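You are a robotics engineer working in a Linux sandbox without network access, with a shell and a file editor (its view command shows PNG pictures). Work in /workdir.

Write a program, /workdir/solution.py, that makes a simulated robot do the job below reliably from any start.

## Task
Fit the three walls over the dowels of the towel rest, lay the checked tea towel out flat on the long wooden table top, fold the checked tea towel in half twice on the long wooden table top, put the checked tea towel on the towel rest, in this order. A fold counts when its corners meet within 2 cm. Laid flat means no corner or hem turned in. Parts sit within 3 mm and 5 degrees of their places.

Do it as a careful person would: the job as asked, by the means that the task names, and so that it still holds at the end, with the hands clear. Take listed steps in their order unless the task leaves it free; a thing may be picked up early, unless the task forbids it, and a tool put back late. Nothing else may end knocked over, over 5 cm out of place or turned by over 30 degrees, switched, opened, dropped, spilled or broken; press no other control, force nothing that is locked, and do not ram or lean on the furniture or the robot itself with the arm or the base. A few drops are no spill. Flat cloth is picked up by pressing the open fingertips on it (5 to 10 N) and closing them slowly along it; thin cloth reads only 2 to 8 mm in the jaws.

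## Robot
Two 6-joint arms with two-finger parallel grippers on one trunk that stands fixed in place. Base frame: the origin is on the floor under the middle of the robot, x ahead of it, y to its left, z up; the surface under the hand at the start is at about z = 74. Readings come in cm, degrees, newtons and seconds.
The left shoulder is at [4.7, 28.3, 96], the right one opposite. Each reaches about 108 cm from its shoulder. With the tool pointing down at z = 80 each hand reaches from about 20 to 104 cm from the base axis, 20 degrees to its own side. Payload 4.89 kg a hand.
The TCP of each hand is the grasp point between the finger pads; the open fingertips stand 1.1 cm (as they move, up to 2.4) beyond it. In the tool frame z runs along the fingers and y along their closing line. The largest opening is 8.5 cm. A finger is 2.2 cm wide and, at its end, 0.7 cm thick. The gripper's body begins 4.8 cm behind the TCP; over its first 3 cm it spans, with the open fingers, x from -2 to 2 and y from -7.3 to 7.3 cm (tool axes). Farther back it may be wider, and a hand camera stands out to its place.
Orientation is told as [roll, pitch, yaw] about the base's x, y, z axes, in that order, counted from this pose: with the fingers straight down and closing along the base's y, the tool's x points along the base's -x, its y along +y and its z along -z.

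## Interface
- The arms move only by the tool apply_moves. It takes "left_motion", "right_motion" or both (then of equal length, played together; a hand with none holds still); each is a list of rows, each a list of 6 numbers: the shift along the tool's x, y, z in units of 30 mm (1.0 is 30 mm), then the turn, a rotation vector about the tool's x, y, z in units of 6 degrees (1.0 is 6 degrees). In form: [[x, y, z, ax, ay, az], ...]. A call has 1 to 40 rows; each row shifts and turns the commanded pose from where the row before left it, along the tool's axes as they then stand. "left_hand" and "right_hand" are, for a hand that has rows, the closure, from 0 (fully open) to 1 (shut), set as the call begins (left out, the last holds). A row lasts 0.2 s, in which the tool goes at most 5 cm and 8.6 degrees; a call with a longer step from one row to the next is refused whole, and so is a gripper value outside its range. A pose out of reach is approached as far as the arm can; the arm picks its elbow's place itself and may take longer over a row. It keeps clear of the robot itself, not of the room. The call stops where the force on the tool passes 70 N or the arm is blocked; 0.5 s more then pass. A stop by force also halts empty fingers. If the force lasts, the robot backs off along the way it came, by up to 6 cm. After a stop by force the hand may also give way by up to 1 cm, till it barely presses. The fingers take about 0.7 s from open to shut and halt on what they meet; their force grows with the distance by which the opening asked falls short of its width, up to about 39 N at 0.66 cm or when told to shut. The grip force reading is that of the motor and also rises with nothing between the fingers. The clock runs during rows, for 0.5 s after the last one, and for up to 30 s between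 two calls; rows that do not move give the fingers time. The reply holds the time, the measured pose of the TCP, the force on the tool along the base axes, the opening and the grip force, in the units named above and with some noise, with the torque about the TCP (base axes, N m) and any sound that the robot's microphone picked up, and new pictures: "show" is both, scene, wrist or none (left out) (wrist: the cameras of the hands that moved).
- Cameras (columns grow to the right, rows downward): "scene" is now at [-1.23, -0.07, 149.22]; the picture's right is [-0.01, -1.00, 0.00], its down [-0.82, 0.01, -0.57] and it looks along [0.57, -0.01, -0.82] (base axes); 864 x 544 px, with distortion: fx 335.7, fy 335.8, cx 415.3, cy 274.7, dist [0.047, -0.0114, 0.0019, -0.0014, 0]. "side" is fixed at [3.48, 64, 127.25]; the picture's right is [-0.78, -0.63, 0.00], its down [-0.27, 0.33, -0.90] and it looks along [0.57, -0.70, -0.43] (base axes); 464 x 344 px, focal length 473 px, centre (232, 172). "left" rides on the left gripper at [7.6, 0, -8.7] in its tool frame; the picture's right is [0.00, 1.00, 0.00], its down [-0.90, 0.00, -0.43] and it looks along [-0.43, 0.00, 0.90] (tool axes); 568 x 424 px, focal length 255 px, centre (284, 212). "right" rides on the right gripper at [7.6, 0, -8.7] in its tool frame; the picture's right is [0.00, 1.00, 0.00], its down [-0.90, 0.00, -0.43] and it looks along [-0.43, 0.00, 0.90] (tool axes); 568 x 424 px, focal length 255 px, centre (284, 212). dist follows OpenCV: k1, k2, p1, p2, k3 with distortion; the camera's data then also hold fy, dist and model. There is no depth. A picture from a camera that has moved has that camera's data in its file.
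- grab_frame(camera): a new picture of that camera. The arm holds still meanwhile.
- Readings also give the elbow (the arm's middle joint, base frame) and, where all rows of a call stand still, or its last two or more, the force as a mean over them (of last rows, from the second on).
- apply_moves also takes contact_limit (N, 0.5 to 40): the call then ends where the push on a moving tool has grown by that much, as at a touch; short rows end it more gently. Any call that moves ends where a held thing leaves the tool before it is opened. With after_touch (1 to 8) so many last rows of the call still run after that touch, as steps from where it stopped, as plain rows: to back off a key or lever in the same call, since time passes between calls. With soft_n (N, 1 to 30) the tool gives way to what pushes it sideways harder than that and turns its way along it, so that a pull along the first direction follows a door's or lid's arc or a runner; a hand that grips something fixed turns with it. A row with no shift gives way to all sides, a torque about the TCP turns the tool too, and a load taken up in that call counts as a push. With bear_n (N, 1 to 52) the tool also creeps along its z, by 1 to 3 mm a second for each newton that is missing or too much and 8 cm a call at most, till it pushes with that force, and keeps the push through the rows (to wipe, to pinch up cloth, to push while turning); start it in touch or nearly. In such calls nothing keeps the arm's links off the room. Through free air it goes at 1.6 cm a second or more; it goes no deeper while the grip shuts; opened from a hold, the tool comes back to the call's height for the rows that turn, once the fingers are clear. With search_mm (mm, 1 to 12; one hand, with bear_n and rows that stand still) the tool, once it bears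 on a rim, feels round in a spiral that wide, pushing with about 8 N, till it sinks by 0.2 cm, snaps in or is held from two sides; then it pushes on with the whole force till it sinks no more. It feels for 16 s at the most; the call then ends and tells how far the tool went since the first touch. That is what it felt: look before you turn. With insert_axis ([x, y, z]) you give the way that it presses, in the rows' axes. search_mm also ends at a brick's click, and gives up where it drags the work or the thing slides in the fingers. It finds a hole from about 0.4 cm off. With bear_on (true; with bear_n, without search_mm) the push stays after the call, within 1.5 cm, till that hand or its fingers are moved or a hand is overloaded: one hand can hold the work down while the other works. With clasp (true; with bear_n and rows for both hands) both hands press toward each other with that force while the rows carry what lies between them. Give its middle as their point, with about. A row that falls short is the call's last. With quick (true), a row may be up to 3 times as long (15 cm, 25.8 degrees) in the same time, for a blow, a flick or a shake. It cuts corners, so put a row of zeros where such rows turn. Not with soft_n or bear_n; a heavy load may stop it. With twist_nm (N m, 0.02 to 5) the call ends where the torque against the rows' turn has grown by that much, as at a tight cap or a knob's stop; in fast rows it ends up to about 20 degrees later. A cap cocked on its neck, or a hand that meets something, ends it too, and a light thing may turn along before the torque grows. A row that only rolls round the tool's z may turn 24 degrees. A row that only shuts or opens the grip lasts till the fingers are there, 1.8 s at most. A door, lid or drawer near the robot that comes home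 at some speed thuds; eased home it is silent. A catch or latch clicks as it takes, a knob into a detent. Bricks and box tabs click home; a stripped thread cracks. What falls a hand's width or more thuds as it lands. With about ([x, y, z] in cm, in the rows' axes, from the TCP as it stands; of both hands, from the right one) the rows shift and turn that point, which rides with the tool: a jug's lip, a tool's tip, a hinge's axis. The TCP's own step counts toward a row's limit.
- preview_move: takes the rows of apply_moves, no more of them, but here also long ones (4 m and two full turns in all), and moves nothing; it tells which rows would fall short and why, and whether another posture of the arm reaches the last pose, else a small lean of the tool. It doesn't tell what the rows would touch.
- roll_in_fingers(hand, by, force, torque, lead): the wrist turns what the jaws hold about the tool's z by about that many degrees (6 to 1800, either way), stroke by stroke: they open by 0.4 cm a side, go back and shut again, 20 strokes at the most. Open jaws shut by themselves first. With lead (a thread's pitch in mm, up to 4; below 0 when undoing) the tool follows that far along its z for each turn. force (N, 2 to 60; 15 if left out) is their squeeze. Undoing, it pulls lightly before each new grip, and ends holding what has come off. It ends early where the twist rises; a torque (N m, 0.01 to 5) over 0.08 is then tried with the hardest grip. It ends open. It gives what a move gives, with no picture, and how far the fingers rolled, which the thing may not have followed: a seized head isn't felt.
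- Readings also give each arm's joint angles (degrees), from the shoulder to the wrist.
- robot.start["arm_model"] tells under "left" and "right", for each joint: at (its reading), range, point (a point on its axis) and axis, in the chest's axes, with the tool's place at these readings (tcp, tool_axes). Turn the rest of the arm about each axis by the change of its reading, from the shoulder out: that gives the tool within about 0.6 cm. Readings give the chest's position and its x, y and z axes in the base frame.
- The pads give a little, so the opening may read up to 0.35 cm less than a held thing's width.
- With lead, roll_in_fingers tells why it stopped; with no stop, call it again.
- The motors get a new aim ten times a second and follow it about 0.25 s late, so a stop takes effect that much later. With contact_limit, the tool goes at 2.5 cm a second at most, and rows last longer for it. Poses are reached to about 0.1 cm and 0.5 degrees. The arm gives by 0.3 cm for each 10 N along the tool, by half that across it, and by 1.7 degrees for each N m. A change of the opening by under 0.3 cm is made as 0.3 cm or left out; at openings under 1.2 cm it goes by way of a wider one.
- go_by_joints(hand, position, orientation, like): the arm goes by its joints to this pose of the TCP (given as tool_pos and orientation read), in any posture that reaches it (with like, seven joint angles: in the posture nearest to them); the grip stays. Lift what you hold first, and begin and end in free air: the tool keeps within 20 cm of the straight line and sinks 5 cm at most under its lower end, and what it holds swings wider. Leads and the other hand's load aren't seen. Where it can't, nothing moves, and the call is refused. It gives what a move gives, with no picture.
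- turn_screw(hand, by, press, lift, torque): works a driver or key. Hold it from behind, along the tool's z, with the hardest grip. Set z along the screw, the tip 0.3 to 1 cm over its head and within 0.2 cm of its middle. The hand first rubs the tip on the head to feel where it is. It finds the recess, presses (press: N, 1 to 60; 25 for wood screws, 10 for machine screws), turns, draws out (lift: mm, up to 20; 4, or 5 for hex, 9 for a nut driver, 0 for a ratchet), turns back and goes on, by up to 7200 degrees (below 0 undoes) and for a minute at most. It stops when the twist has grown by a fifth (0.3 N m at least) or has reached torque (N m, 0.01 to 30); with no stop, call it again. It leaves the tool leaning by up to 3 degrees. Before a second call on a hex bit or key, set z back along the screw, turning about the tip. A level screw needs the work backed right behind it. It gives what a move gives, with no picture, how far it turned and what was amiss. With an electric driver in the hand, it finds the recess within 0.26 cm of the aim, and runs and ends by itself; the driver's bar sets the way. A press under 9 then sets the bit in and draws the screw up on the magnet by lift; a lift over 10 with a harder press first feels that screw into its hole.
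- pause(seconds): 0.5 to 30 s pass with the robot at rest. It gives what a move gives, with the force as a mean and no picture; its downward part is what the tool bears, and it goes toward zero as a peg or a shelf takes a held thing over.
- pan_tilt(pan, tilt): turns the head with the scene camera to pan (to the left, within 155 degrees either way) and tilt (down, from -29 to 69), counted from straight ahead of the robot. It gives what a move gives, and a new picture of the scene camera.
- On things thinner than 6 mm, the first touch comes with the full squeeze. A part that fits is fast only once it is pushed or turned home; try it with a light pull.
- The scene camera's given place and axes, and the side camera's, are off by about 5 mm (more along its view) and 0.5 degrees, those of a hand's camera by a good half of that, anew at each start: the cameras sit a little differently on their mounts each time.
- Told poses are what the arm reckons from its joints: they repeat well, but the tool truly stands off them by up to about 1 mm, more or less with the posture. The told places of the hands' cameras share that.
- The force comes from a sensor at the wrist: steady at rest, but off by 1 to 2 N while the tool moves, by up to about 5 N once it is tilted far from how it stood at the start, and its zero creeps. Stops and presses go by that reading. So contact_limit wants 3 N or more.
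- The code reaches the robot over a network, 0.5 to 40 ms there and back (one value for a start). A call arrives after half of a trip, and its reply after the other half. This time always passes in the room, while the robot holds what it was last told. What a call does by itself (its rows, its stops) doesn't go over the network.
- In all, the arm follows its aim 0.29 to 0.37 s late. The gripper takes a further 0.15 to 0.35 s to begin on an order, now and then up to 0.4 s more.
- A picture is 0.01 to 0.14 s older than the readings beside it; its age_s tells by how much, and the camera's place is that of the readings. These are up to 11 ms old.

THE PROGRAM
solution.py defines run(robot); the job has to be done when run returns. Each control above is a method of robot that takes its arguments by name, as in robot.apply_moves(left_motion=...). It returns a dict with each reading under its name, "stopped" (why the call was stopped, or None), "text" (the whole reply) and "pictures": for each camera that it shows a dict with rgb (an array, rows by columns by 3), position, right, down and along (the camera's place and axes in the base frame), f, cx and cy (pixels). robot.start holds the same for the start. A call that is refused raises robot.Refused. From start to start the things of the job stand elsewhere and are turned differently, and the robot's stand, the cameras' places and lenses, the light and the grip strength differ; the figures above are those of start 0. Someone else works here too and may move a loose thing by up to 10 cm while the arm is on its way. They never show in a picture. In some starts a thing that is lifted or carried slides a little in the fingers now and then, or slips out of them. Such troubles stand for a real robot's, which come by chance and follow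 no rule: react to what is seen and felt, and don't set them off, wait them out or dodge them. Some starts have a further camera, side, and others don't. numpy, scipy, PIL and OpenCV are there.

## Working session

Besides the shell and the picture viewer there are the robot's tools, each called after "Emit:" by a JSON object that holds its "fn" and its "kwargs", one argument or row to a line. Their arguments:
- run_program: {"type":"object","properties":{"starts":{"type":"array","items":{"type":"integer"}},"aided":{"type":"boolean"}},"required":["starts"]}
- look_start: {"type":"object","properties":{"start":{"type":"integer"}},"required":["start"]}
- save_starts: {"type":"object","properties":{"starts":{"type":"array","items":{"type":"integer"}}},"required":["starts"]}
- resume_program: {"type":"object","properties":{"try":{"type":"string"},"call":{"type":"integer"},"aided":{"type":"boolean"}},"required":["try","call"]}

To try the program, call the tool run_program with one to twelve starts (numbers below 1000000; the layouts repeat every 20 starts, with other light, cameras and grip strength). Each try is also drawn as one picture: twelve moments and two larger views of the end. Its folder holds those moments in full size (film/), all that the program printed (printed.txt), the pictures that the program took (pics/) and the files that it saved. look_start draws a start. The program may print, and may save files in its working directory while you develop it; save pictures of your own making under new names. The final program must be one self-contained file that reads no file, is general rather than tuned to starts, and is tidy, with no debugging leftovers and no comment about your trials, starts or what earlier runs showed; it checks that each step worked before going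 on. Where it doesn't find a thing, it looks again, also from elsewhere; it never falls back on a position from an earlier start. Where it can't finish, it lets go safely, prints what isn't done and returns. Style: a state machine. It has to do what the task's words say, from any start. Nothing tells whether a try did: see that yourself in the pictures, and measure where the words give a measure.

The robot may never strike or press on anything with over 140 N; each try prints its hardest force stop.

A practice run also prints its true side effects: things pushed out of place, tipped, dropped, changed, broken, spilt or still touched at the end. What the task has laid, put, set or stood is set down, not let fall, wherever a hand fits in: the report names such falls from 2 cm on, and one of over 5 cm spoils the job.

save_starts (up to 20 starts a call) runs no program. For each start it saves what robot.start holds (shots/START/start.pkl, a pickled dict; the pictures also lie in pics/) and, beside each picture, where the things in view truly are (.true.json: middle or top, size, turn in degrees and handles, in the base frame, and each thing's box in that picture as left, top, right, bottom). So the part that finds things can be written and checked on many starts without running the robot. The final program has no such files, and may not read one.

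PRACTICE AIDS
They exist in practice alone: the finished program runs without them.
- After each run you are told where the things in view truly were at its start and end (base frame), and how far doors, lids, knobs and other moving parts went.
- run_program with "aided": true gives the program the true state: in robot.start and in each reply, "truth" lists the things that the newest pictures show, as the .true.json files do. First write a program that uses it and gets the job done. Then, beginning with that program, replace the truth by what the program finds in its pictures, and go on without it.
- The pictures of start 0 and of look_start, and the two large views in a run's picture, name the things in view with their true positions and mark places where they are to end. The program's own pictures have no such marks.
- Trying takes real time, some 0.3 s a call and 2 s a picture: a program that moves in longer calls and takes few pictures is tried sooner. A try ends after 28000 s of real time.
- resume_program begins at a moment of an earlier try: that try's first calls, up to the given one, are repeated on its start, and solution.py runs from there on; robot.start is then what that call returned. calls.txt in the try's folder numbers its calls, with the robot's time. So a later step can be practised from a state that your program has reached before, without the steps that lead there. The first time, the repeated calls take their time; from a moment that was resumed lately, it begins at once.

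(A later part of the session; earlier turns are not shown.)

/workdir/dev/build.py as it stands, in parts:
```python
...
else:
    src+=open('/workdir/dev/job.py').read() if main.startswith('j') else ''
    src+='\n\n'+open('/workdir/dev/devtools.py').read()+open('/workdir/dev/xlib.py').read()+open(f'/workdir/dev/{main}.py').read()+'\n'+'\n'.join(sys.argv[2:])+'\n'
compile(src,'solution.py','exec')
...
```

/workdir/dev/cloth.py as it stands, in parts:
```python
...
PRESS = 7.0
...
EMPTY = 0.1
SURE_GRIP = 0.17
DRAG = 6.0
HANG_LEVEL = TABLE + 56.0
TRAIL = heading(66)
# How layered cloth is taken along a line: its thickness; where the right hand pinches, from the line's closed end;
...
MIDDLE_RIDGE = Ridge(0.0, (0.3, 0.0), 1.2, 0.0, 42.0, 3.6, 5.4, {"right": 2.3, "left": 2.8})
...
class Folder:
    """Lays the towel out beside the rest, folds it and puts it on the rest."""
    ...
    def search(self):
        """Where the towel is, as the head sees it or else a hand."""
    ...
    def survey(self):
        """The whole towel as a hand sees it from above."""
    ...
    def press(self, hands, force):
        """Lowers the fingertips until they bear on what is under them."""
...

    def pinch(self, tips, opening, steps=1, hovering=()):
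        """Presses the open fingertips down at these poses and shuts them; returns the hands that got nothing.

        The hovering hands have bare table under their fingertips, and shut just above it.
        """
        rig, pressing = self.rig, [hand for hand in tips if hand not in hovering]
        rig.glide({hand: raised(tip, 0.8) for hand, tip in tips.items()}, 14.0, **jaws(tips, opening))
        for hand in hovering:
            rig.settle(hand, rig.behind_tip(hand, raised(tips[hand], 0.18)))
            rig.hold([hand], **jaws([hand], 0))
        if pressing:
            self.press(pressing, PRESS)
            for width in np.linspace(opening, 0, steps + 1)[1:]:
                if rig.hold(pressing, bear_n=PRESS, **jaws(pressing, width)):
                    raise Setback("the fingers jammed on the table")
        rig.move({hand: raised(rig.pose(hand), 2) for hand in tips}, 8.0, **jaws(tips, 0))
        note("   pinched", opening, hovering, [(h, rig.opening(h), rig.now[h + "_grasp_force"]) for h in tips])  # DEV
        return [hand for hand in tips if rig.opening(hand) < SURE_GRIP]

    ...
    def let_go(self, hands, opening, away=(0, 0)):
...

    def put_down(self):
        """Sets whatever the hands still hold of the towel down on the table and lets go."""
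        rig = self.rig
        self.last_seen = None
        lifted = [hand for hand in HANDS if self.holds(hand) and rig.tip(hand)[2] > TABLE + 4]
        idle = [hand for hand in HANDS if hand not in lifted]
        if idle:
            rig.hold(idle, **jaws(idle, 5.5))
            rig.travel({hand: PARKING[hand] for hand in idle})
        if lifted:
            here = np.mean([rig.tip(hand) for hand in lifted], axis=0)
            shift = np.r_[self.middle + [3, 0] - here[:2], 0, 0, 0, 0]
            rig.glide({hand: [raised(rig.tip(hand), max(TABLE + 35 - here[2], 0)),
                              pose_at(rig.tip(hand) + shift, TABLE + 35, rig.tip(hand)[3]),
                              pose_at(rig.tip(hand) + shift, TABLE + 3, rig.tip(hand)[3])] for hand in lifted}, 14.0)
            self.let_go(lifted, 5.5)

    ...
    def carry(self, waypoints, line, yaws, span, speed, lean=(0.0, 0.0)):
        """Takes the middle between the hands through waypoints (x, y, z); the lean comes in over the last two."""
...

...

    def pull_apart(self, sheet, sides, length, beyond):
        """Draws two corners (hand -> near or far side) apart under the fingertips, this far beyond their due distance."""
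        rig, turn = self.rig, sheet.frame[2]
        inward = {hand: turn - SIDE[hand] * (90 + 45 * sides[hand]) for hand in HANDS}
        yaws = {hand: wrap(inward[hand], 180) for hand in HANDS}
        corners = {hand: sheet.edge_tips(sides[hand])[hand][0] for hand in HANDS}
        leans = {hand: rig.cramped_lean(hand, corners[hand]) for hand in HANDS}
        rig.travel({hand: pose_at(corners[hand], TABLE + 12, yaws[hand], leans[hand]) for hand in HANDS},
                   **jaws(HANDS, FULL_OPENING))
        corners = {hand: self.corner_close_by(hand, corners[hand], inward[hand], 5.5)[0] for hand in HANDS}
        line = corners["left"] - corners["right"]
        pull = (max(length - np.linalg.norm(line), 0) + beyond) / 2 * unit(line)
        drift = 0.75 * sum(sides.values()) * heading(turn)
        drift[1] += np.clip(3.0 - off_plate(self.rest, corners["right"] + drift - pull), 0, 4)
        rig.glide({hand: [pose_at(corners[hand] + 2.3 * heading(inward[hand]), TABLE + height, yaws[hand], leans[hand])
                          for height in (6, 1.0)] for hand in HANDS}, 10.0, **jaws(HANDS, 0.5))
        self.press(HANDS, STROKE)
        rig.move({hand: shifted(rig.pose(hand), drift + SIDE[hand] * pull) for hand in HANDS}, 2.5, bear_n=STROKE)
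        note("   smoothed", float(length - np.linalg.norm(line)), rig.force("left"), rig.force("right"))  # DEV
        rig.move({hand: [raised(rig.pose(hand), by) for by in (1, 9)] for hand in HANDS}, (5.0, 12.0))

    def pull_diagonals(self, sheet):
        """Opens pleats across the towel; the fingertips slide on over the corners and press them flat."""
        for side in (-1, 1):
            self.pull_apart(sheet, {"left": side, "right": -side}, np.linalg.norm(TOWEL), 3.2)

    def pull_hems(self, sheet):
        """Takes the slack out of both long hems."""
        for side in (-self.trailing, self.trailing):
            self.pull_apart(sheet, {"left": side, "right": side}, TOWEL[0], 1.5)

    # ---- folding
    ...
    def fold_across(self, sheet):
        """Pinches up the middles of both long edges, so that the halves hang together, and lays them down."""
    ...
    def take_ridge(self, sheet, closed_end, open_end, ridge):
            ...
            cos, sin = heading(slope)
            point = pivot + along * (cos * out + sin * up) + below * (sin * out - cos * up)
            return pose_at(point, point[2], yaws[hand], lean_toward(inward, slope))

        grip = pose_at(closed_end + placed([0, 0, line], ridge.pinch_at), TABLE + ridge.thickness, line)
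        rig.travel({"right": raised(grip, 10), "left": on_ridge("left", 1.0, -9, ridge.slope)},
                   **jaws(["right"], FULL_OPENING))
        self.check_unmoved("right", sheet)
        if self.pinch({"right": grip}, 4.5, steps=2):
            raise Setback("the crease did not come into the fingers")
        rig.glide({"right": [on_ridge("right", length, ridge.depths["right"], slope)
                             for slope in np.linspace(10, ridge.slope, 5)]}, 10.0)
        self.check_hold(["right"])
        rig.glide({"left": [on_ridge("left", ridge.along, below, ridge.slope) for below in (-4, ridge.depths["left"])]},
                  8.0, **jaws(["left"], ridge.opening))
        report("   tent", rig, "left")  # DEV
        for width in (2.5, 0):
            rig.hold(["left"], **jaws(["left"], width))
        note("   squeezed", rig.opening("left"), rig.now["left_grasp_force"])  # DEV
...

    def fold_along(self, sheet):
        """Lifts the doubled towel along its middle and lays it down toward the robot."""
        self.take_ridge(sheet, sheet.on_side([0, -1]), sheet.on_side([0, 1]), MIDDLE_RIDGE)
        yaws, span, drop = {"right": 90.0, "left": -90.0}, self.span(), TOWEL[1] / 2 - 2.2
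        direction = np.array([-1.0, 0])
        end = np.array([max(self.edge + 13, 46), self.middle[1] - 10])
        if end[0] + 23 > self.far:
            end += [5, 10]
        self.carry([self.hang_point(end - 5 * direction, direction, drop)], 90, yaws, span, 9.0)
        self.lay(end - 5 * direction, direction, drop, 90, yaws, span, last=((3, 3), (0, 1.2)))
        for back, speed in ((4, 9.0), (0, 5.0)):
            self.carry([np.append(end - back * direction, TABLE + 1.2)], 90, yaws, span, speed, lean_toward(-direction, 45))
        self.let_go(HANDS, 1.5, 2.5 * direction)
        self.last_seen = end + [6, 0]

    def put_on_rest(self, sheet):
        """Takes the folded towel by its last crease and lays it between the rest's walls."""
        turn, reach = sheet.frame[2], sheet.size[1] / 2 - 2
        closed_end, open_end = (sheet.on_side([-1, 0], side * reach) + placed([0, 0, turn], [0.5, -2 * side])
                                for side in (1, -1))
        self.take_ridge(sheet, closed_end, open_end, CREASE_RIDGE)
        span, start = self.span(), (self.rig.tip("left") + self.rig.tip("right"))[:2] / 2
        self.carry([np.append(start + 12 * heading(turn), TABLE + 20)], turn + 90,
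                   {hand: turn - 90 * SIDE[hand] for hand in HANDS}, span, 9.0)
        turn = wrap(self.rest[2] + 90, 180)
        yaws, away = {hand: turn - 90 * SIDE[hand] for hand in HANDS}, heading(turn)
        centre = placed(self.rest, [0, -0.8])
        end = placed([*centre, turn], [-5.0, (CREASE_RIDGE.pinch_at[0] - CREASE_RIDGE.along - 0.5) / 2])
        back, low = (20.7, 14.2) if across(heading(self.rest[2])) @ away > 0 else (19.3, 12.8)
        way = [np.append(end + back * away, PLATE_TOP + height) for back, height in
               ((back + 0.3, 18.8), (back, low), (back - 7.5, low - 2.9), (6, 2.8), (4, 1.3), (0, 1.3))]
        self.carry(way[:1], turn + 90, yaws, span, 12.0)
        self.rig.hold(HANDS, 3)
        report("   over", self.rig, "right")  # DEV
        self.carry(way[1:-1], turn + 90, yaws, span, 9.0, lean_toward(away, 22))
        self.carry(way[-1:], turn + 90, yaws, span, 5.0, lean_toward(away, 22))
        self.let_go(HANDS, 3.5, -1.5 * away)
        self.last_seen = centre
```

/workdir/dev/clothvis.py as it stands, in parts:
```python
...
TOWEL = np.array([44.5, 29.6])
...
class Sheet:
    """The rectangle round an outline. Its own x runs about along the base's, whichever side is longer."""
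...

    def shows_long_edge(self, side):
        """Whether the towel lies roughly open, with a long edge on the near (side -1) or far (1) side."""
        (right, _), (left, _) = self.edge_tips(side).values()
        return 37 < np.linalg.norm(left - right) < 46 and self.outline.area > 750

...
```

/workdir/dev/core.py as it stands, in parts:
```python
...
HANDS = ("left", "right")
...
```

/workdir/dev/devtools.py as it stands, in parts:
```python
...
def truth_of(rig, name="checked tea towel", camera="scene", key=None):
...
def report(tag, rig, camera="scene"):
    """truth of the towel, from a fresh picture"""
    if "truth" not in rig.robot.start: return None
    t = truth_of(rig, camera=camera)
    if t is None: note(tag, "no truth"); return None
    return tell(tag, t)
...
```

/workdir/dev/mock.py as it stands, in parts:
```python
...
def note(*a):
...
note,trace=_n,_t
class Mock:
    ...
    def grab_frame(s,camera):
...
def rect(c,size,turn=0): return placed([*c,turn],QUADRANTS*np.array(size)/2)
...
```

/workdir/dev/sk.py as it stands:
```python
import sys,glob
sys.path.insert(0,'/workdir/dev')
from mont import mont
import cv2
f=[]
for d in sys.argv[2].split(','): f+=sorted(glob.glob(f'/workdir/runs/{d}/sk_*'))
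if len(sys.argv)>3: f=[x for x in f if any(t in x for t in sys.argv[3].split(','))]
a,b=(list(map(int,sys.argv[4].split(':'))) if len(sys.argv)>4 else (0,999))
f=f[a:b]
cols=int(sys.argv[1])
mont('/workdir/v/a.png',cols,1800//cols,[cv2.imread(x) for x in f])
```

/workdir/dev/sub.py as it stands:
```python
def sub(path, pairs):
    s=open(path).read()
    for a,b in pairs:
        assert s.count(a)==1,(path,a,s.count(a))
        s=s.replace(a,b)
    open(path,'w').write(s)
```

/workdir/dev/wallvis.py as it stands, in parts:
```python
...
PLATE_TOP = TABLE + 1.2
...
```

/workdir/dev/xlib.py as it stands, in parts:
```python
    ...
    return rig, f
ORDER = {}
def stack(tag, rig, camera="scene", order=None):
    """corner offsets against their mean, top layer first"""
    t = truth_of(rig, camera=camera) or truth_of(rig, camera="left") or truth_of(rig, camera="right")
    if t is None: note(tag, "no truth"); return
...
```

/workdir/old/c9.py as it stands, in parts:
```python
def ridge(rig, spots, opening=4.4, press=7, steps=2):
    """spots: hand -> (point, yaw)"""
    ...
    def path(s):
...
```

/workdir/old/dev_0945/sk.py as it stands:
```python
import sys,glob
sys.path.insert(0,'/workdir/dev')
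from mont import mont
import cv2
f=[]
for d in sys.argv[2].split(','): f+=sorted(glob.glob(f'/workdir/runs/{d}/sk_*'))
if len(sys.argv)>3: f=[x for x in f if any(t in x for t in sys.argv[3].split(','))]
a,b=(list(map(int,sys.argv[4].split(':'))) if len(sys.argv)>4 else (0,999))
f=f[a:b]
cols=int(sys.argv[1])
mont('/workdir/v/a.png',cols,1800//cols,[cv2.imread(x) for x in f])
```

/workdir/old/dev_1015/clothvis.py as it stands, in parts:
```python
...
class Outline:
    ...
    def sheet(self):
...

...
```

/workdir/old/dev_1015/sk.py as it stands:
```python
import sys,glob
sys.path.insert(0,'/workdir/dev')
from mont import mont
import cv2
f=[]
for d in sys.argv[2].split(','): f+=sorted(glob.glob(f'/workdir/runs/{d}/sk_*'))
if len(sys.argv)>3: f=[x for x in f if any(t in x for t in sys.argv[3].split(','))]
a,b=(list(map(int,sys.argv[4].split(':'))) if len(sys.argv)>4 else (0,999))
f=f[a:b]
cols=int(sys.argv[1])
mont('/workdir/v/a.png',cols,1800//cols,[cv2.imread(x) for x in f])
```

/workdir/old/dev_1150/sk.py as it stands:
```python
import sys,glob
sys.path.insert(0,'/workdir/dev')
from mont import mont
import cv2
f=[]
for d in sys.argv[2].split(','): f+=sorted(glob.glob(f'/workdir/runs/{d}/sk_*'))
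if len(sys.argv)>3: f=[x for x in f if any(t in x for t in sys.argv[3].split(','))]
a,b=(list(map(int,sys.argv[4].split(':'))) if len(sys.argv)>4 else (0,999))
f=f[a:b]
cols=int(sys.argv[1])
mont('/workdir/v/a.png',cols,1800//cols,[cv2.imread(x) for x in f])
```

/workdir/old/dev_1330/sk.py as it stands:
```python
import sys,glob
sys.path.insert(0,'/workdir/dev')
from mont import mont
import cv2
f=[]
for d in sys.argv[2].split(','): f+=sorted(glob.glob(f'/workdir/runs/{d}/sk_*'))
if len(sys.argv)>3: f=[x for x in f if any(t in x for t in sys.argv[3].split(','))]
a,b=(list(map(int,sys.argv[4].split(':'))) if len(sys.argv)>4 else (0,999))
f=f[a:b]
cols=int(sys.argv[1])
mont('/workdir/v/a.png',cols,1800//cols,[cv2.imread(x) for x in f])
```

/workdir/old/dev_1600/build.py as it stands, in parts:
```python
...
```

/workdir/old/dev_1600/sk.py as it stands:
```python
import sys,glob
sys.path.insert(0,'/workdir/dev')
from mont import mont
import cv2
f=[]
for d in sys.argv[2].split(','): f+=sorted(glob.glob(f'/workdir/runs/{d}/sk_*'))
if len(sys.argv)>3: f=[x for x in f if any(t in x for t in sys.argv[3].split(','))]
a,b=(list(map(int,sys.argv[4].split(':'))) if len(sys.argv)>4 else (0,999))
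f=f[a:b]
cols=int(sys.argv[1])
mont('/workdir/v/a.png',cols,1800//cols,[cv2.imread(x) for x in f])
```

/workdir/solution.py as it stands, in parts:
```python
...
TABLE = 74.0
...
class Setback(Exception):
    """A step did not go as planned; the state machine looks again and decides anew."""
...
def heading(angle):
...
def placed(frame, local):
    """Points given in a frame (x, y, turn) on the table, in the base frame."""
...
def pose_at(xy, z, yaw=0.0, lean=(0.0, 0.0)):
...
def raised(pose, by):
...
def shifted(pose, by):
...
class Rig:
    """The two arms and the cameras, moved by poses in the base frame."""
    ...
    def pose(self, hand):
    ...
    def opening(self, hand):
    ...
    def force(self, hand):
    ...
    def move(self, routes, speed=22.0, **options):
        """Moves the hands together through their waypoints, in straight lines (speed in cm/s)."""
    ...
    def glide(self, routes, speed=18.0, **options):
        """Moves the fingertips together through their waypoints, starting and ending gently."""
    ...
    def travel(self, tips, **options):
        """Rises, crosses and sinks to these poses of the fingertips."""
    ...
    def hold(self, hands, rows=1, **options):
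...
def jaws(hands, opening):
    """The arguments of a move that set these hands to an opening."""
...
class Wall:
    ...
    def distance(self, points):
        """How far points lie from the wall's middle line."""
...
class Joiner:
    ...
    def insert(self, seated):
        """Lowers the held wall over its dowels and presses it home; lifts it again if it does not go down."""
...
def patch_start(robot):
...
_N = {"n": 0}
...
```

View /workdir/v/a.png

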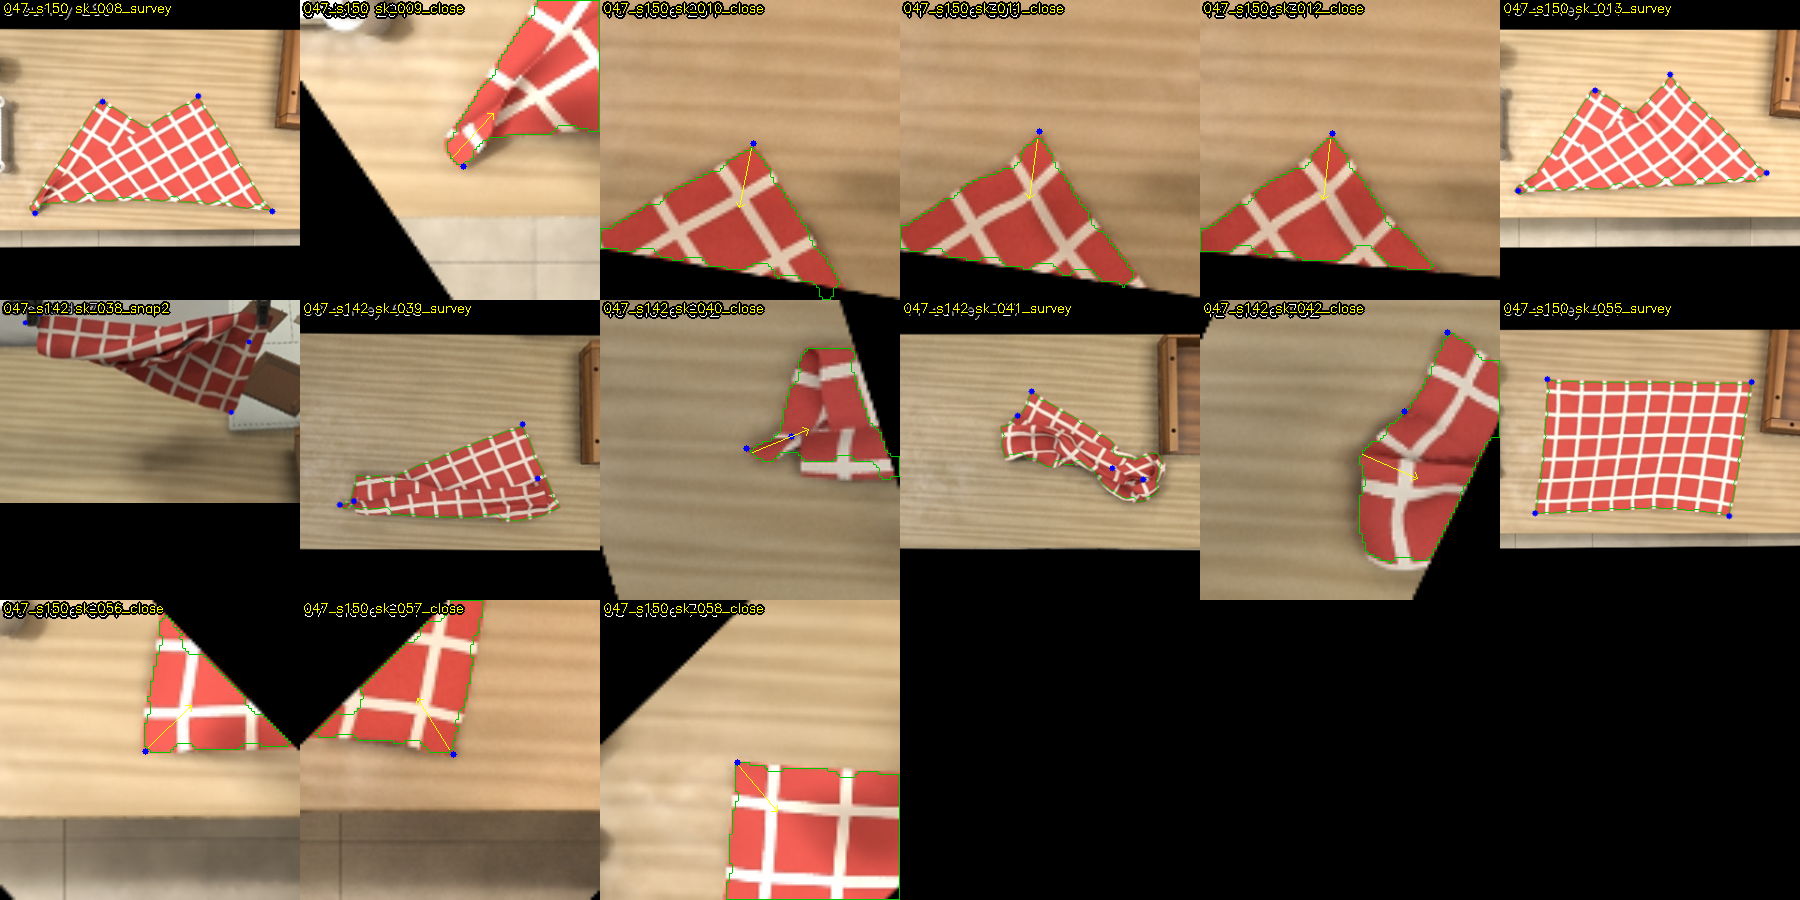

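```bash
cd /workdir && cp -r dev old/dev_1700
grep calibrated runs/047_start140/log.txt; grep inspect runs/047_start140/log.txt | tail -2; python3 - <<'E'
import sys; sys.path.insert(0,'dev')
from sub import sub
sub('dev/cloth.py',[
("""                if rig.hold(pressing, bear_n=PRESS, **jaws(pressing, width)):
""","""                if "force" in (rig.hold(pressing, bear_n=PRESS, **jaws(pressing, width)) or ""):
"""),
('''    def pull_apart(self, sheet, sides, length, beyond):
        """Draws two corners (hand -> near or far side) apart under the fingertips, this far beyond their due distance."""
''','''    def pull_apart(self, sheet, sides, length, beyond, drift=(0.0, 0.0)):
        """Draws two corners (hand -> near or far side) apart under the fingertips, this far beyond their due
        distance, and both of them along by a drift in the sheet's frame."""
'''),
("""        drift = 0.75 * sum(sides.values()) * heading(turn)
""","""        drift = placed([0, 0, turn], drift)
"""),
("""        for side in (-1, 1):
            self.pull_apart(sheet, {"left": side, "right": -side}, np.linalg.norm(TOWEL), 3.2)
""","""        for side, beyond in ((-1, 2.6), (1, 1.2)):
            self.pull_apart(sheet, {"left": side, "right": -side}, np.linalg.norm(TOWEL), beyond)
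"""),
("""            self.pull_apart(sheet, {"left": side, "right": side}, TOWEL[0], 1.5)
""","""            self.pull_apart(sheet, {"left": side, "right": side}, TOWEL[0], 1.5, (1.5 * side, 0))

    def square_up(self, sheet):
        \"\"\"Slides the long hem that lies farther to the right along itself, until the diagonals are equal.\"\"\"
        side = -1 if sheet.skew() > 0 else 1
        self.pull_apart(sheet, {"left": side, "right": side}, 0, 0.4, (0.3 * side, 0.8 * abs(sheet.skew())))
"""),
])
sub('dev/clothvis.py',[("""    def shows_long_edge(""","""    def skew(self):
        \"\"\"How much longer the diagonal from near right to far left is than the other one.\"\"\"
        return np.linalg.norm(self.corners[0] - self.corners[2]) - np.linalg.norm(self.corners[1] - self.corners[3])

    def shows_long_edge(""")])
sub('dev/cloth.py',[("""        if self.pinch({"right": grip}, 4.5, steps=2):
            raise Setback("the crease did not come into the fingers")
""","""        if self.pinch_crease(grip, inward, ridge):
            raise Setback("the crease did not come into the fingers")
"""),
("""    def fold_along(self, sheet):""","""    def pinch_crease(self, grip, outward, ridge):
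        return self.pinch({"right": grip}, 4.5, steps=2)

    def fold_along(self, sheet):""")])
E
cat > dev/ylib.py <<'E'
def setup140(robot):
    patch_start(robot)
    rig = Rig(robot); f = Folder(rig, np.array([59.63, -20.45, -84.64]), 27.9)
    rig.fix["left"] = FIXL; rig.fix["right"] = FIXR
    f.last_seen = np.array([52., 20.])
    return rig, f
def see(f):
    s = Sheet(f.survey()); note("sheet", s.size, "dent", float(s.dent), "skew", float(s.skew())); return s
def touch(rig, hand, point, level, yaw=-90):
    tip = pose_at(point, level + 1.3, yaw)
    rig.glide({hand: [raised(tip, 1.5), tip]}, 12.0, **jaws([hand], 0))
    rig.hold([hand], 8, bear_n=5.0)
    rig.hold([hand], 2)
    z, F = rig.tip(hand)[2], rig.force(hand)[2]
    rig.move({hand: raised(rig.pose(hand), 2.5)}, 10.0)
    return round(float(z - level + 0.03 * F), 3), round(float(F), 1)
def probes(rig, f, sheet, spots, level=TABLE):
    c = sheet.corners[2]
    rig.travel({"left": pose_at(c, level + 8, -90)}, **jaws(["left"], 0))
    note("probes", [(s, touch(rig, "left", placed([*c, sheet.frame[2]], s), level, sheet.frame[2] - 90)) for s in spots])
def twophase(self, grip, outward, ridge):
    if ridge is not MIDDLE_RIDGE:
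        return self.pinch({"right": grip}, 4.5, steps=2)
    rig, H = self.rig, ["right"]
    edge = shifted(grip, (ridge.pinch_at[0] + PH[0]) * outward)
    rig.glide({"right": raised(edge, 0.8)}, 14.0, **jaws(H, 4.5))
    self.press(H, PRESS)
    rig.hold(H, bear_n=PRESS, **jaws(H, 3.0))
    rig.hold(H, bear_n=PRESS, **jaws(H, 1.4))
    shot("hump", rig)
    rig.move({"right": raised(rig.pose("right"), 0.6)}, 5.0, **jaws(H, 2.6))
    rig.move({"right": shifted(rig.pose("right"), -PH[1] * outward)}, 5.0)
    shot("moved", rig)
    rig.hold(H, **jaws(H, 0))
    rig.move({"right": raised(rig.pose("right"), 2)}, 8.0, **jaws(H, 0))
    note("   pinched", rig.opening("right"), rig.now["right_grasp_force"])
    shot("lifted", rig)
    return rig.opening("right") < EMPTY
def shot(tag, rig, cam="right"):
    im = rig.robot.grab_frame(camera=cam)["pictures"][cam]["rgb"][130:424, 134:434, ::-1].copy()
    _N["n"] += 1
    cv2.putText(im, "%d %s" % (_N["n"], tag), (3, 16), 0, 0.55, (0, 0, 0), 3); cv2.putText(im, "%d %s" % (_N["n"], tag), (3, 16), 0, 0.55, (255, 255, 255), 1)
    cv2.imwrite("sk_%03d_%s.png" % (_N["n"], tag), im)
PH = [0.7, 1.7]
E
python3 - <<'E'
import re
L=open('/workdir/runs/047_start140/log.txt').read()
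s=''
for h in ('left','right'):
    m=re.search(r'calibrated %s \[([^\]]*)\]'%h,L); s+='FIX%s = np.array(%s)\n'%(h[0].upper(),list(map(float,m.group(1).split())))
open('/workdir/dev/ylib.py','a').write(s); print(s)
E
cat > dev/y1.py <<'E'
def run(robot):
    rig, f = setup140(robot); Folder.pinch_crease = twophase
    try:
        s = see(f)
        for _ in range(2):
            if abs(s.skew() + 0.1) < 0.6: break
            f.square_up(s); s = see(f)
        f.fold_across(s); s = see(f)
        note("FOLD2"); f.fold_along(s); s = see(f)
        probes(rig, f, s, [(-1.2, -1.5), (-6, -1.5), (-1.2, -1.5), (3, 0)])
        s = see(f)
    except Setback as e:
        note("SETBACK", e)
E
sed -i "s#open('/workdir/dev/xlib.py').read()+#open('/workdir/dev/xlib.py').read()+(open('/workdir/dev/ylib.py').read() if main.startswith('y') else '')+#" dev/build.py
python3 dev/build.py y1 && cat > dev/mocky.py <<'E'
"""runs the built solution.py on the mock, with a painted towel that follows the steps"""
import sys; sys.argv=sys.argv[:1]
exec(open('/workdir/dev/mock.py').read().split("if __name__")[0])
G={}; exec(compile(open('/workdir/solution.py').read(),'solution.py','exec'),G)
m=Mock(0); m.start['truth']=[]; m.poly=rect((52,20),(29,44),2); m.poly[1:3,1]+=1; m.gridturn=2
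F=G['Folder']
for name,poly in (('fold_across',rect((52,12),(29.4,22),2)),('fold_along',rect((53,12),(15,22),2)),('put_on_rest',rect((59,-20),(15,22),2))):
    def wrap_(fn,poly):
        def g(self,s): fn(self,s); m.poly=poly
        return g
    setattr(F,name,wrap_(getattr(F,name),poly))
G['run'](m); print(open('/tmp/mock/log.txt').read()[-1800:])
E
python3 dev/mocky.py
```

```text
[  67| 36.4] calibrated left [ 0.01 -0.31  0.13  0.04 -0.29 -0.22] [ 59.57 -20.43 -84.67] 0.06 [6, 6, 4, 5, 5, 5, 5]
[ 113| 61.9] calibrated right [ 0.02 -0.1   0.08  0.11  0.28 -0.1 ] [ 59.51 -20.5  -84.78] 0.06 [5, 6, 5, 6, 4, 4, 5]
[ 358|188.7] inspect [ 59.59 -20.4  -84.63] [0, 1, 2, 3, 4, 5] {0, 1, 2} [0.07 0.03 0.08 0.09 0.09 0.11]
[1697|559.4] inspect [ 59.63 -20.45 -84.64] [0, 2, 3, 1, 4, 5] {0, 1, 2} [0.07 0.08 0.09 0.05 0.07 0.11]
FIXL = np.array([0.01, -0.31, 0.13, 0.04, -0.29, -0.22])
FIXR = np.array([0.02, -0.1, 0.08, 0.11, 0.28, -0.1])

[   0|  4.2] sheet [29.42 44.35] dent 0.92 skew 1.79
[   0| 12.4]    smoothed -43.45 [0. 0. 7.] [0. 0. 7.]
[   0| 19.9] sheet [29.41 44.3 ] dent 0.88 skew 1.80
[   0| 28.1]    smoothed -43.39 [0. 0. 7.] [0. 0. 7.]
[   1| 35.6] sheet [29.39 44.33] dent 0.92 skew 2.02
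[   1| 45.4]    pinched 4.40 () [('right', 0.3, 0.1), ('left', 0.3, 0.1)]
[   1| 50.2]    hanging [0. 0. 0.] [0. 0. 0.] no truth
[   1| 63.5] sheet [29.73 22.29] dent 0.58 skew 0.48
[   1| 63.5] FOLD2
[   1| 76.0]    pinched 0.30 0.10
[   1| 81.0]    tent no truth
[   1| 82.4]    squeezed 0.30 0.10
[   1| 88.9]    hanging [0. 0. 0.] [0. 0. 0.] no truth
[   1|107.4] sheet [15.37 22.3 ] dent 0.52 skew 0.15
[   1|133.1] probes [((-1.2, -1.5), (1.3, 0.0)), ((-6, -1.5), (1.3, 0.0)), ((-1.2, -1.5), (1.3, 0.0)), ((3, 0), (1.3, 0.0))]
[   2|137.2] sheet [15.32 22.3 ] dent 0.59 skew 0.04
```

Emit:
{"fn": "resume_program", "kwargs": {
  "try": "047_start140",
  "call": 242,
  "aided": true
}}

```text
start 140: the program ran to its end; ended at 600 s after 94 calls; force stops 0; side effects: none; picture: runs/048_start140/film.png
truly, at the start (base frame, cm): towel rest middle [59.5, -20.5, 75.5], turned -85.0 degrees; long wall middle [42.9, -20.7, 75.8], turned -92.0 degrees; short wall middle [38.6, -25.6, 75.8], turned -88.0 degrees; short wall middle [32.8, -13.7, 75.8], turned -99.0 degrees; checked tea towel middle [58.2, 27.0, 76.5], its own corners [[62.2, 36.5, 76.3], [50.5, 26.9, 75.8], [50.6, 21.5, 77.7], [67.2, 25.4, 74.1]], 21% lying open; long wooden table top top [64.0, 10.0, 74.0], turned 90.0 degrees; towel rest top [58.6, -20.6, 75.2], turned -85.0 degrees; descaler box middle [54.5, -48.0, 75.4], turned 0.0 degrees; glove box middle [41.0, -48.0, 75.3], turned 0.0 degrees; scourer box middle [51.5, -56.5, 75.9], turned 0.0 degrees; sponge box middle [64.0, -55.5, 75.8], turned -90.0 degrees; dish soap box middle [39.0, -56.5, 75.5], turned 0.0 degrees; towel rest leaflet middle [86.9, -10.6, 87.3], turned -89.0 degrees
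truly, at the end (base frame, cm): towel rest middle [59.5, -20.5, 75.5], turned -85.0 degrees; long wall middle [70.6, -19.4, 77.0], turned -85.0 degrees; short wall middle [57.3, -5.8, 77.0], turned 5.0 degrees; short wall middle [60.1, -35.3, 77.0], turned 5.0 degrees; checked tea towel middle [51.1, 13.9, 74.4], its own corners [[57.8, 24.9, 74.1], [55.6, 25.3, 74.1], [57.4, 24.7, 74.9], [57.3, 25.3, 74.7]], 26% lying open; long wooden table top top [64.0, 10.0, 74.0], turned 90.0 degrees; towel rest top [58.7, -20.6, 75.2], turned -85.0 degrees; glove box middle [41.0, -48.0, 75.3], turned 0.0 degrees; descaler box middle [54.5, -48.0, 75.4], turned 0.0 degrees; dish soap box middle [39.0, -56.5, 75.5], turned 0.0 degrees; scourer box middle [51.5, -56.5, 75.9], turned 0.0 degrees
truly, parts that move: brown carton left wall turns from 90 (shut) to 0 (open) degrees: 2 at the start, 2 to 2 on the way, 2 at the end; brown carton left bottom flap turns from 90 (shut) to 0 (open) degrees: 0 at the start, 0 to 0 on the way, 0 at the end; brown carton left top flap turns from 90 (shut) to 0 (open) degrees: 0 at the start, 0 to 0 on the way, 0 at the end; brown carton front bottom flap turns from 90 (shut) to 0 (open) degrees: 0 at the start, 0 to 0 on the way, 0 at the end; brown carton front top flap turns from 90 (shut) to 0 (open) degrees: 0 at the start, 0 to 0 on the way, 0 at the end
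```

```bash
cd /workdir && cut -c1-250 runs/048_start140/log.txt && python3 dev/sk.py 5 048_start140 survey,hump,moved,lifted
```

```text
[1274|431.3]    seen [[42.8, 0.3, 74.1], [42.9, 44.8, 74.1], [72.5, 45.0, 74.4], [72.2, 1.5, 74.2]] 0.99 74.60 gaps [44.5, 43.5, 29.4, 29.6, 53.7, 52.3]
[1274|431.3] sheet [29.09 44.04] dent 1.04 skew 1.75
[1319|443.3]    smoothed -43.87 [ 1.5 -1.6  3.1] [ 0.3 -1.1  6.1]
[1343|451.5]    seen [[42.4, 1.6, 74.1], [42.8, 46.0, 74.1], [72.3, 46.1, 74.5], [71.6, 2.0, 74.2]] 0.97 74.70 gaps [44.4, 44.1, 29.2, 29.5, 53.6, 52.6]
[1343|451.5] sheet [29.   44.18] dent 0.71 skew 1.27
[1393|463.2]    smoothed -43.77 [ 1.1 -3.   6. ] [-0.1  0.   3.5]
[1419|471.4]    seen [[42.0, 2.5, 74.1], [42.6, 47.0, 74.1], [72.1, 46.9, 74.5], [71.2, 2.8, 74.2]] 0.99 74.70 gaps [44.5, 44.1, 29.2, 29.5, 53.6, 52.6]
[1419|471.4] sheet [29.03 44.18] dent 0.83 skew 1.33
[1505|489.7]    pinched 4.40 () [('right', 0.27, 7.0), ('left', 0.27, 19.3)]
[1539|494.8]    hanging [ 0.6  0.2 -0.1] [-0.4 -0.1  0.5] [[36.8, 31.7, 76.5], [37.6, 31.5, 76.5], [67.0, 32.8, 76.8], [65.9, 31.3, 76.3]] 0.06 98.80 gaps [0.8, 1.9, 29.1, 29.4, 30.2, 28.3]
[1628|510.0]    seen [[36.4, 22.3, 74.6], [37.2, 22.9, 74.4], [66.8, 23.0, 74.7], [65.9, 23.0, 74.2]] 0.52 75.50 gaps [1.0, 1.0, 29.5, 29.6, 30.4, 28.7]
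[1628|510.0] sheet [30.1 22. ] dent 0.74 skew -0.16
[1628|510.0] FOLD2
[1748|530.0]    pinched 0.32 45.10
[1803|535.4]    tent [[38.1, 14.4, 74.6], [38.8, 15.2, 74.4], [64.9, 14.5, 74.7], [64.5, 15.4, 74.2]] 0.31 89.60 gaps [1.1, 1.1, 26.4, 26.1, 26.8, 25.7]
[1839|539.5]    squeezed 0.35 44.70
[1914|546.6]    hanging [ 0.1 -1.2  0.4] [-0.3  1.2  1. ] [[67.7, 24.5, 77.4], [68.1, 24.8, 79.0], [71.6, 24.6, 78.5], [70.9, 24.9, 78.4]] 0.08 93.00 gaps [1.7, 0.8, 3.4, 3.5, 4.1, 2.9]
[2063|566.6]    seen [[57.8, 24.9, 74.1], [55.6, 25.3, 74.1], [57.4, 24.7, 74.9], [57.3, 25.3, 74.8]] 0.26 75.90 gaps [2.2, 0.6, 0.9, 2.1, 0.9, 1.8]
[2063|566.6] sheet [14.92 22.22] dent 0.69 skew 0.01
[2189|595.3] probes [((-1.2, -1.5), (0.826, 1.2)), ((-6, -1.5), (0.579, 2.3)), ((-1.2, -1.5), (0.542, 3.4)), ((3, 0), (0.085, 3.5))]
[2198|599.5]    seen [[57.8, 24.9, 74.1], [55.6, 25.3, 74.1], [57.4, 24.7, 74.9], [57.3, 25.3, 74.7]] 0.26 75.90 gaps [2.2, 0.6, 0.9, 2.1, 0.9, 1.8]
[2198|599.5] sheet [14.94 22.32] dent 0.70 skew 0.24
```

View /workdir/v/a.png

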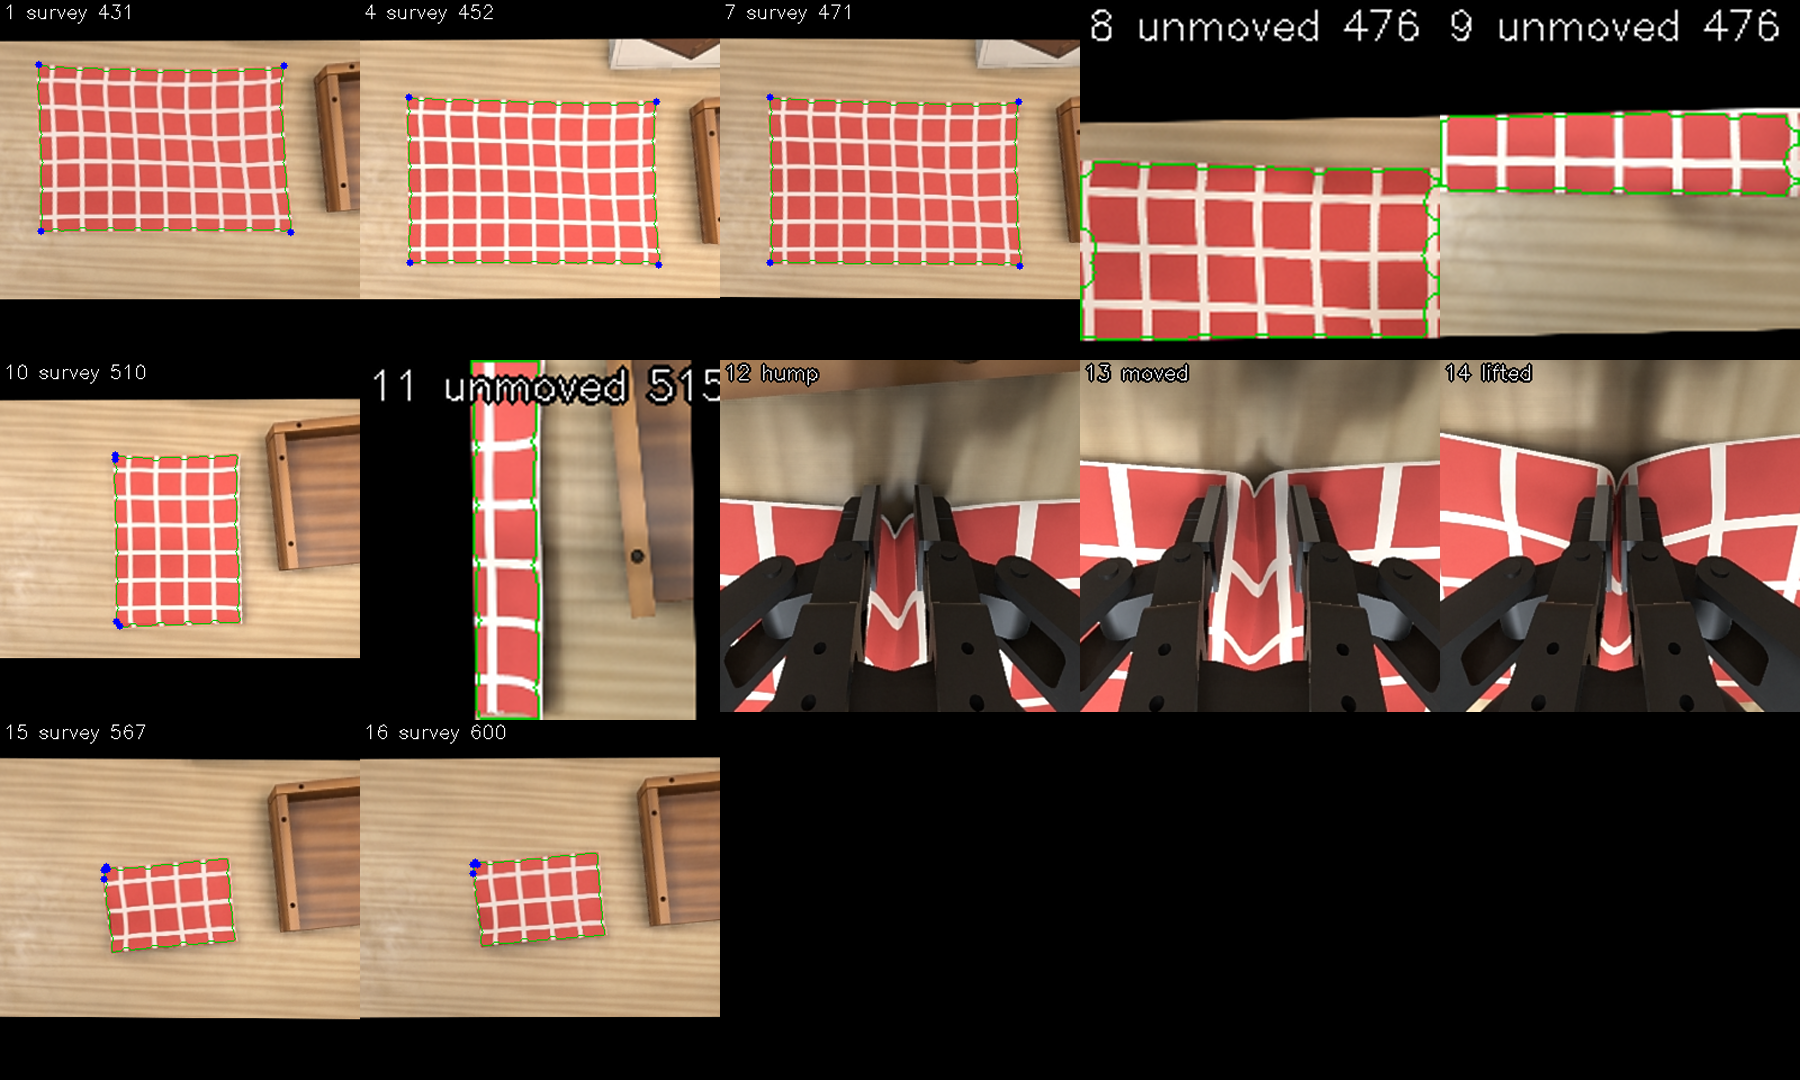

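```bash
cd /workdir
python3 - <<'E'
import sys; sys.path.insert(0,'dev')
from sub import sub
sub('dev/cloth.py',[
('''        """Slides the long hem that lies farther to the right along itself, until the diagonals are equal."""
        side = -1 if sheet.skew() > 0 else 1
        self.pull_apart(sheet, {"left": side, "right": side}, 0, 0.4, (0.3 * side, 0.8 * abs(sheet.skew())))
''','''        """Stretches the shorter diagonal until it matches the other."""
        side = -1 if sheet.skew() > 0 else 1
        self.pull_apart(sheet, {"left": side, "right": -side}, 0, 0.5 + 0.5 * abs(sheet.skew()))
'''),
('''    def put_down(self):''','''    def let_go_of_crease(self, level, opening, direction):
        """Lets go of a crease that points in a direction, and presses it down, which draws the upper layers even."""
        rig = self.rig
        tips = {hand: rig.tip(hand) for hand in HANDS}

        def way(*steps):
            return {hand: [pose_at(tip[:2] + ahead * direction, level + height, tip[3], share * tip[4:])
                           for ahead, height, share in steps] for hand, tip in tips.items()}

        rig.hold(HANDS, **jaws(HANDS, opening))
        rig.glide(way((2.0, 3.8, 1), (1.0, 5.5, 0)), 14.0)
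        stack("released", rig)  # DEV
        rig.hold(HANDS, **jaws(HANDS, 0))
        rig.glide(way(*IRON), 4.0)
        note("   ironed", rig.force("left"), rig.force("right"), rig.tip("left"))  # DEV
        rig.glide(way((IRON[-1][0], 3, 0), (IRON[-1][0], 13, 0)), 14.0)

    def put_down(self):'''),
("        self.let_go(HANDS, 1.5, 2.5 * direction)\n","        self.let_go_of_crease(TABLE, 1.5, direction)\n"),
("        self.let_go(HANDS, 3.5, -1.5 * away)\n","        self.let_go_of_crease(PLATE_TOP, 3.5, -away)\n"),
("DRAG = 6.0\n","DRAG = 6.0\nIRON = [(1.0, 2.2, 0), (1.9, 0.5, 0)]\n"),
])
sub('dev/xlib.py',[("ORDER = {}","ORDER = {'o': (0, 1, 2, 3)}"),('''    t = truth_of(rig, camera=camera) or''','''    if "truth" not in rig.robot.start: return
    t = truth_of(rig, camera=camera) or''')])
E
cat > dev/y1.py <<'E'
def run(robot):
    rig, f = setup140(robot); Folder.pinch_crease = twophase
    try:
        s = see(f)
        for _ in range(2):
            if abs(s.skew() + 0.1) < 0.6: break
            f.square_up(s); s = see(f)
        f.fold_across(s); s = see(f)
        note("FOLD2"); f.fold_along(s); s = see(f)
    except Setback as e:
        note("SETBACK", e)
E
python3 dev/build.py y1 && python3 dev/mocky.py | tail -8
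```

```text
[   1| 76.4]    pinched 0.30 0.10
[   1| 81.4]    tent no truth
[   1| 82.8]    squeezed 0.30 0.10
[   1| 89.3]    hanging [0. 0. 0.] [0. 0. 0.] no truth
[   2|100.4] released no truth
[   2|103.4]    ironed [0. 0. 0.] [0. 0. 0.] [ 44.1   20.88  74.5  -90.     0.     0.  ]
[   2|113.1] sheet [15.37 22.3 ] dent 0.52 skew 0.15
```

Emit:
{"fn": "resume_program", "kwargs": {
  "try": "047_start140",
  "call": 242,
  "aided": true
}}

```text
start 140: the program ran to its end; ended at 579 s after 80 calls; force stops 0; side effects: none; picture: runs/049_start140/film.png
truly, at the start (base frame, cm): towel rest middle [59.5, -20.5, 75.5], turned -85.0 degrees; long wall middle [42.9, -20.7, 75.8], turned -92.0 degrees; short wall middle [38.6, -25.6, 75.8], turned -88.0 degrees; short wall middle [32.8, -13.7, 75.8], turned -99.0 degrees; checked tea towel middle [58.2, 27.0, 76.5], its own corners [[62.2, 36.5, 76.3], [50.5, 26.9, 75.8], [50.6, 21.5, 77.7], [67.2, 25.4, 74.1]], 21% lying open; long wooden table top top [64.0, 10.0, 74.0], turned 90.0 degrees; towel rest top [58.6, -20.6, 75.2], turned -85.0 degrees; descaler box middle [54.5, -48.0, 75.4], turned 0.0 degrees; glove box middle [41.0, -48.0, 75.3], turned 0.0 degrees; scourer box middle [51.5, -56.5, 75.9], turned 0.0 degrees; sponge box middle [64.0, -55.5, 75.8], turned -90.0 degrees; dish soap box middle [39.0, -56.5, 75.5], turned 0.0 degrees; towel rest leaflet middle [86.9, -10.6, 87.3], turned -89.0 degrees
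truly, at the end (base frame, cm): towel rest middle [59.5, -20.5, 75.5], turned -85.0 degrees; long wall middle [70.6, -19.4, 77.0], turned -85.0 degrees; short wall middle [57.3, -5.8, 77.0], turned 5.0 degrees; short wall middle [60.1, -35.3, 77.0], turned 5.0 degrees; checked tea towel middle [51.8, 13.1, 74.4], its own corners [[58.9, 23.7, 74.2], [57.5, 24.1, 74.1], [58.1, 23.8, 75.0], [59.2, 23.7, 75.0]], 27% lying open; long wooden table top top [64.0, 10.0, 74.0], turned 90.0 degrees; towel rest top [58.7, -20.6, 75.2], turned -85.0 degrees; glove box middle [41.0, -48.0, 75.3], turned 0.0 degrees; descaler box middle [54.5, -48.0, 75.4], turned 0.0 degrees; dish soap box middle [39.0, -56.5, 75.5], turned 0.0 degrees; scourer box middle [51.5, -56.5, 75.9], turned 0.0 degrees
```

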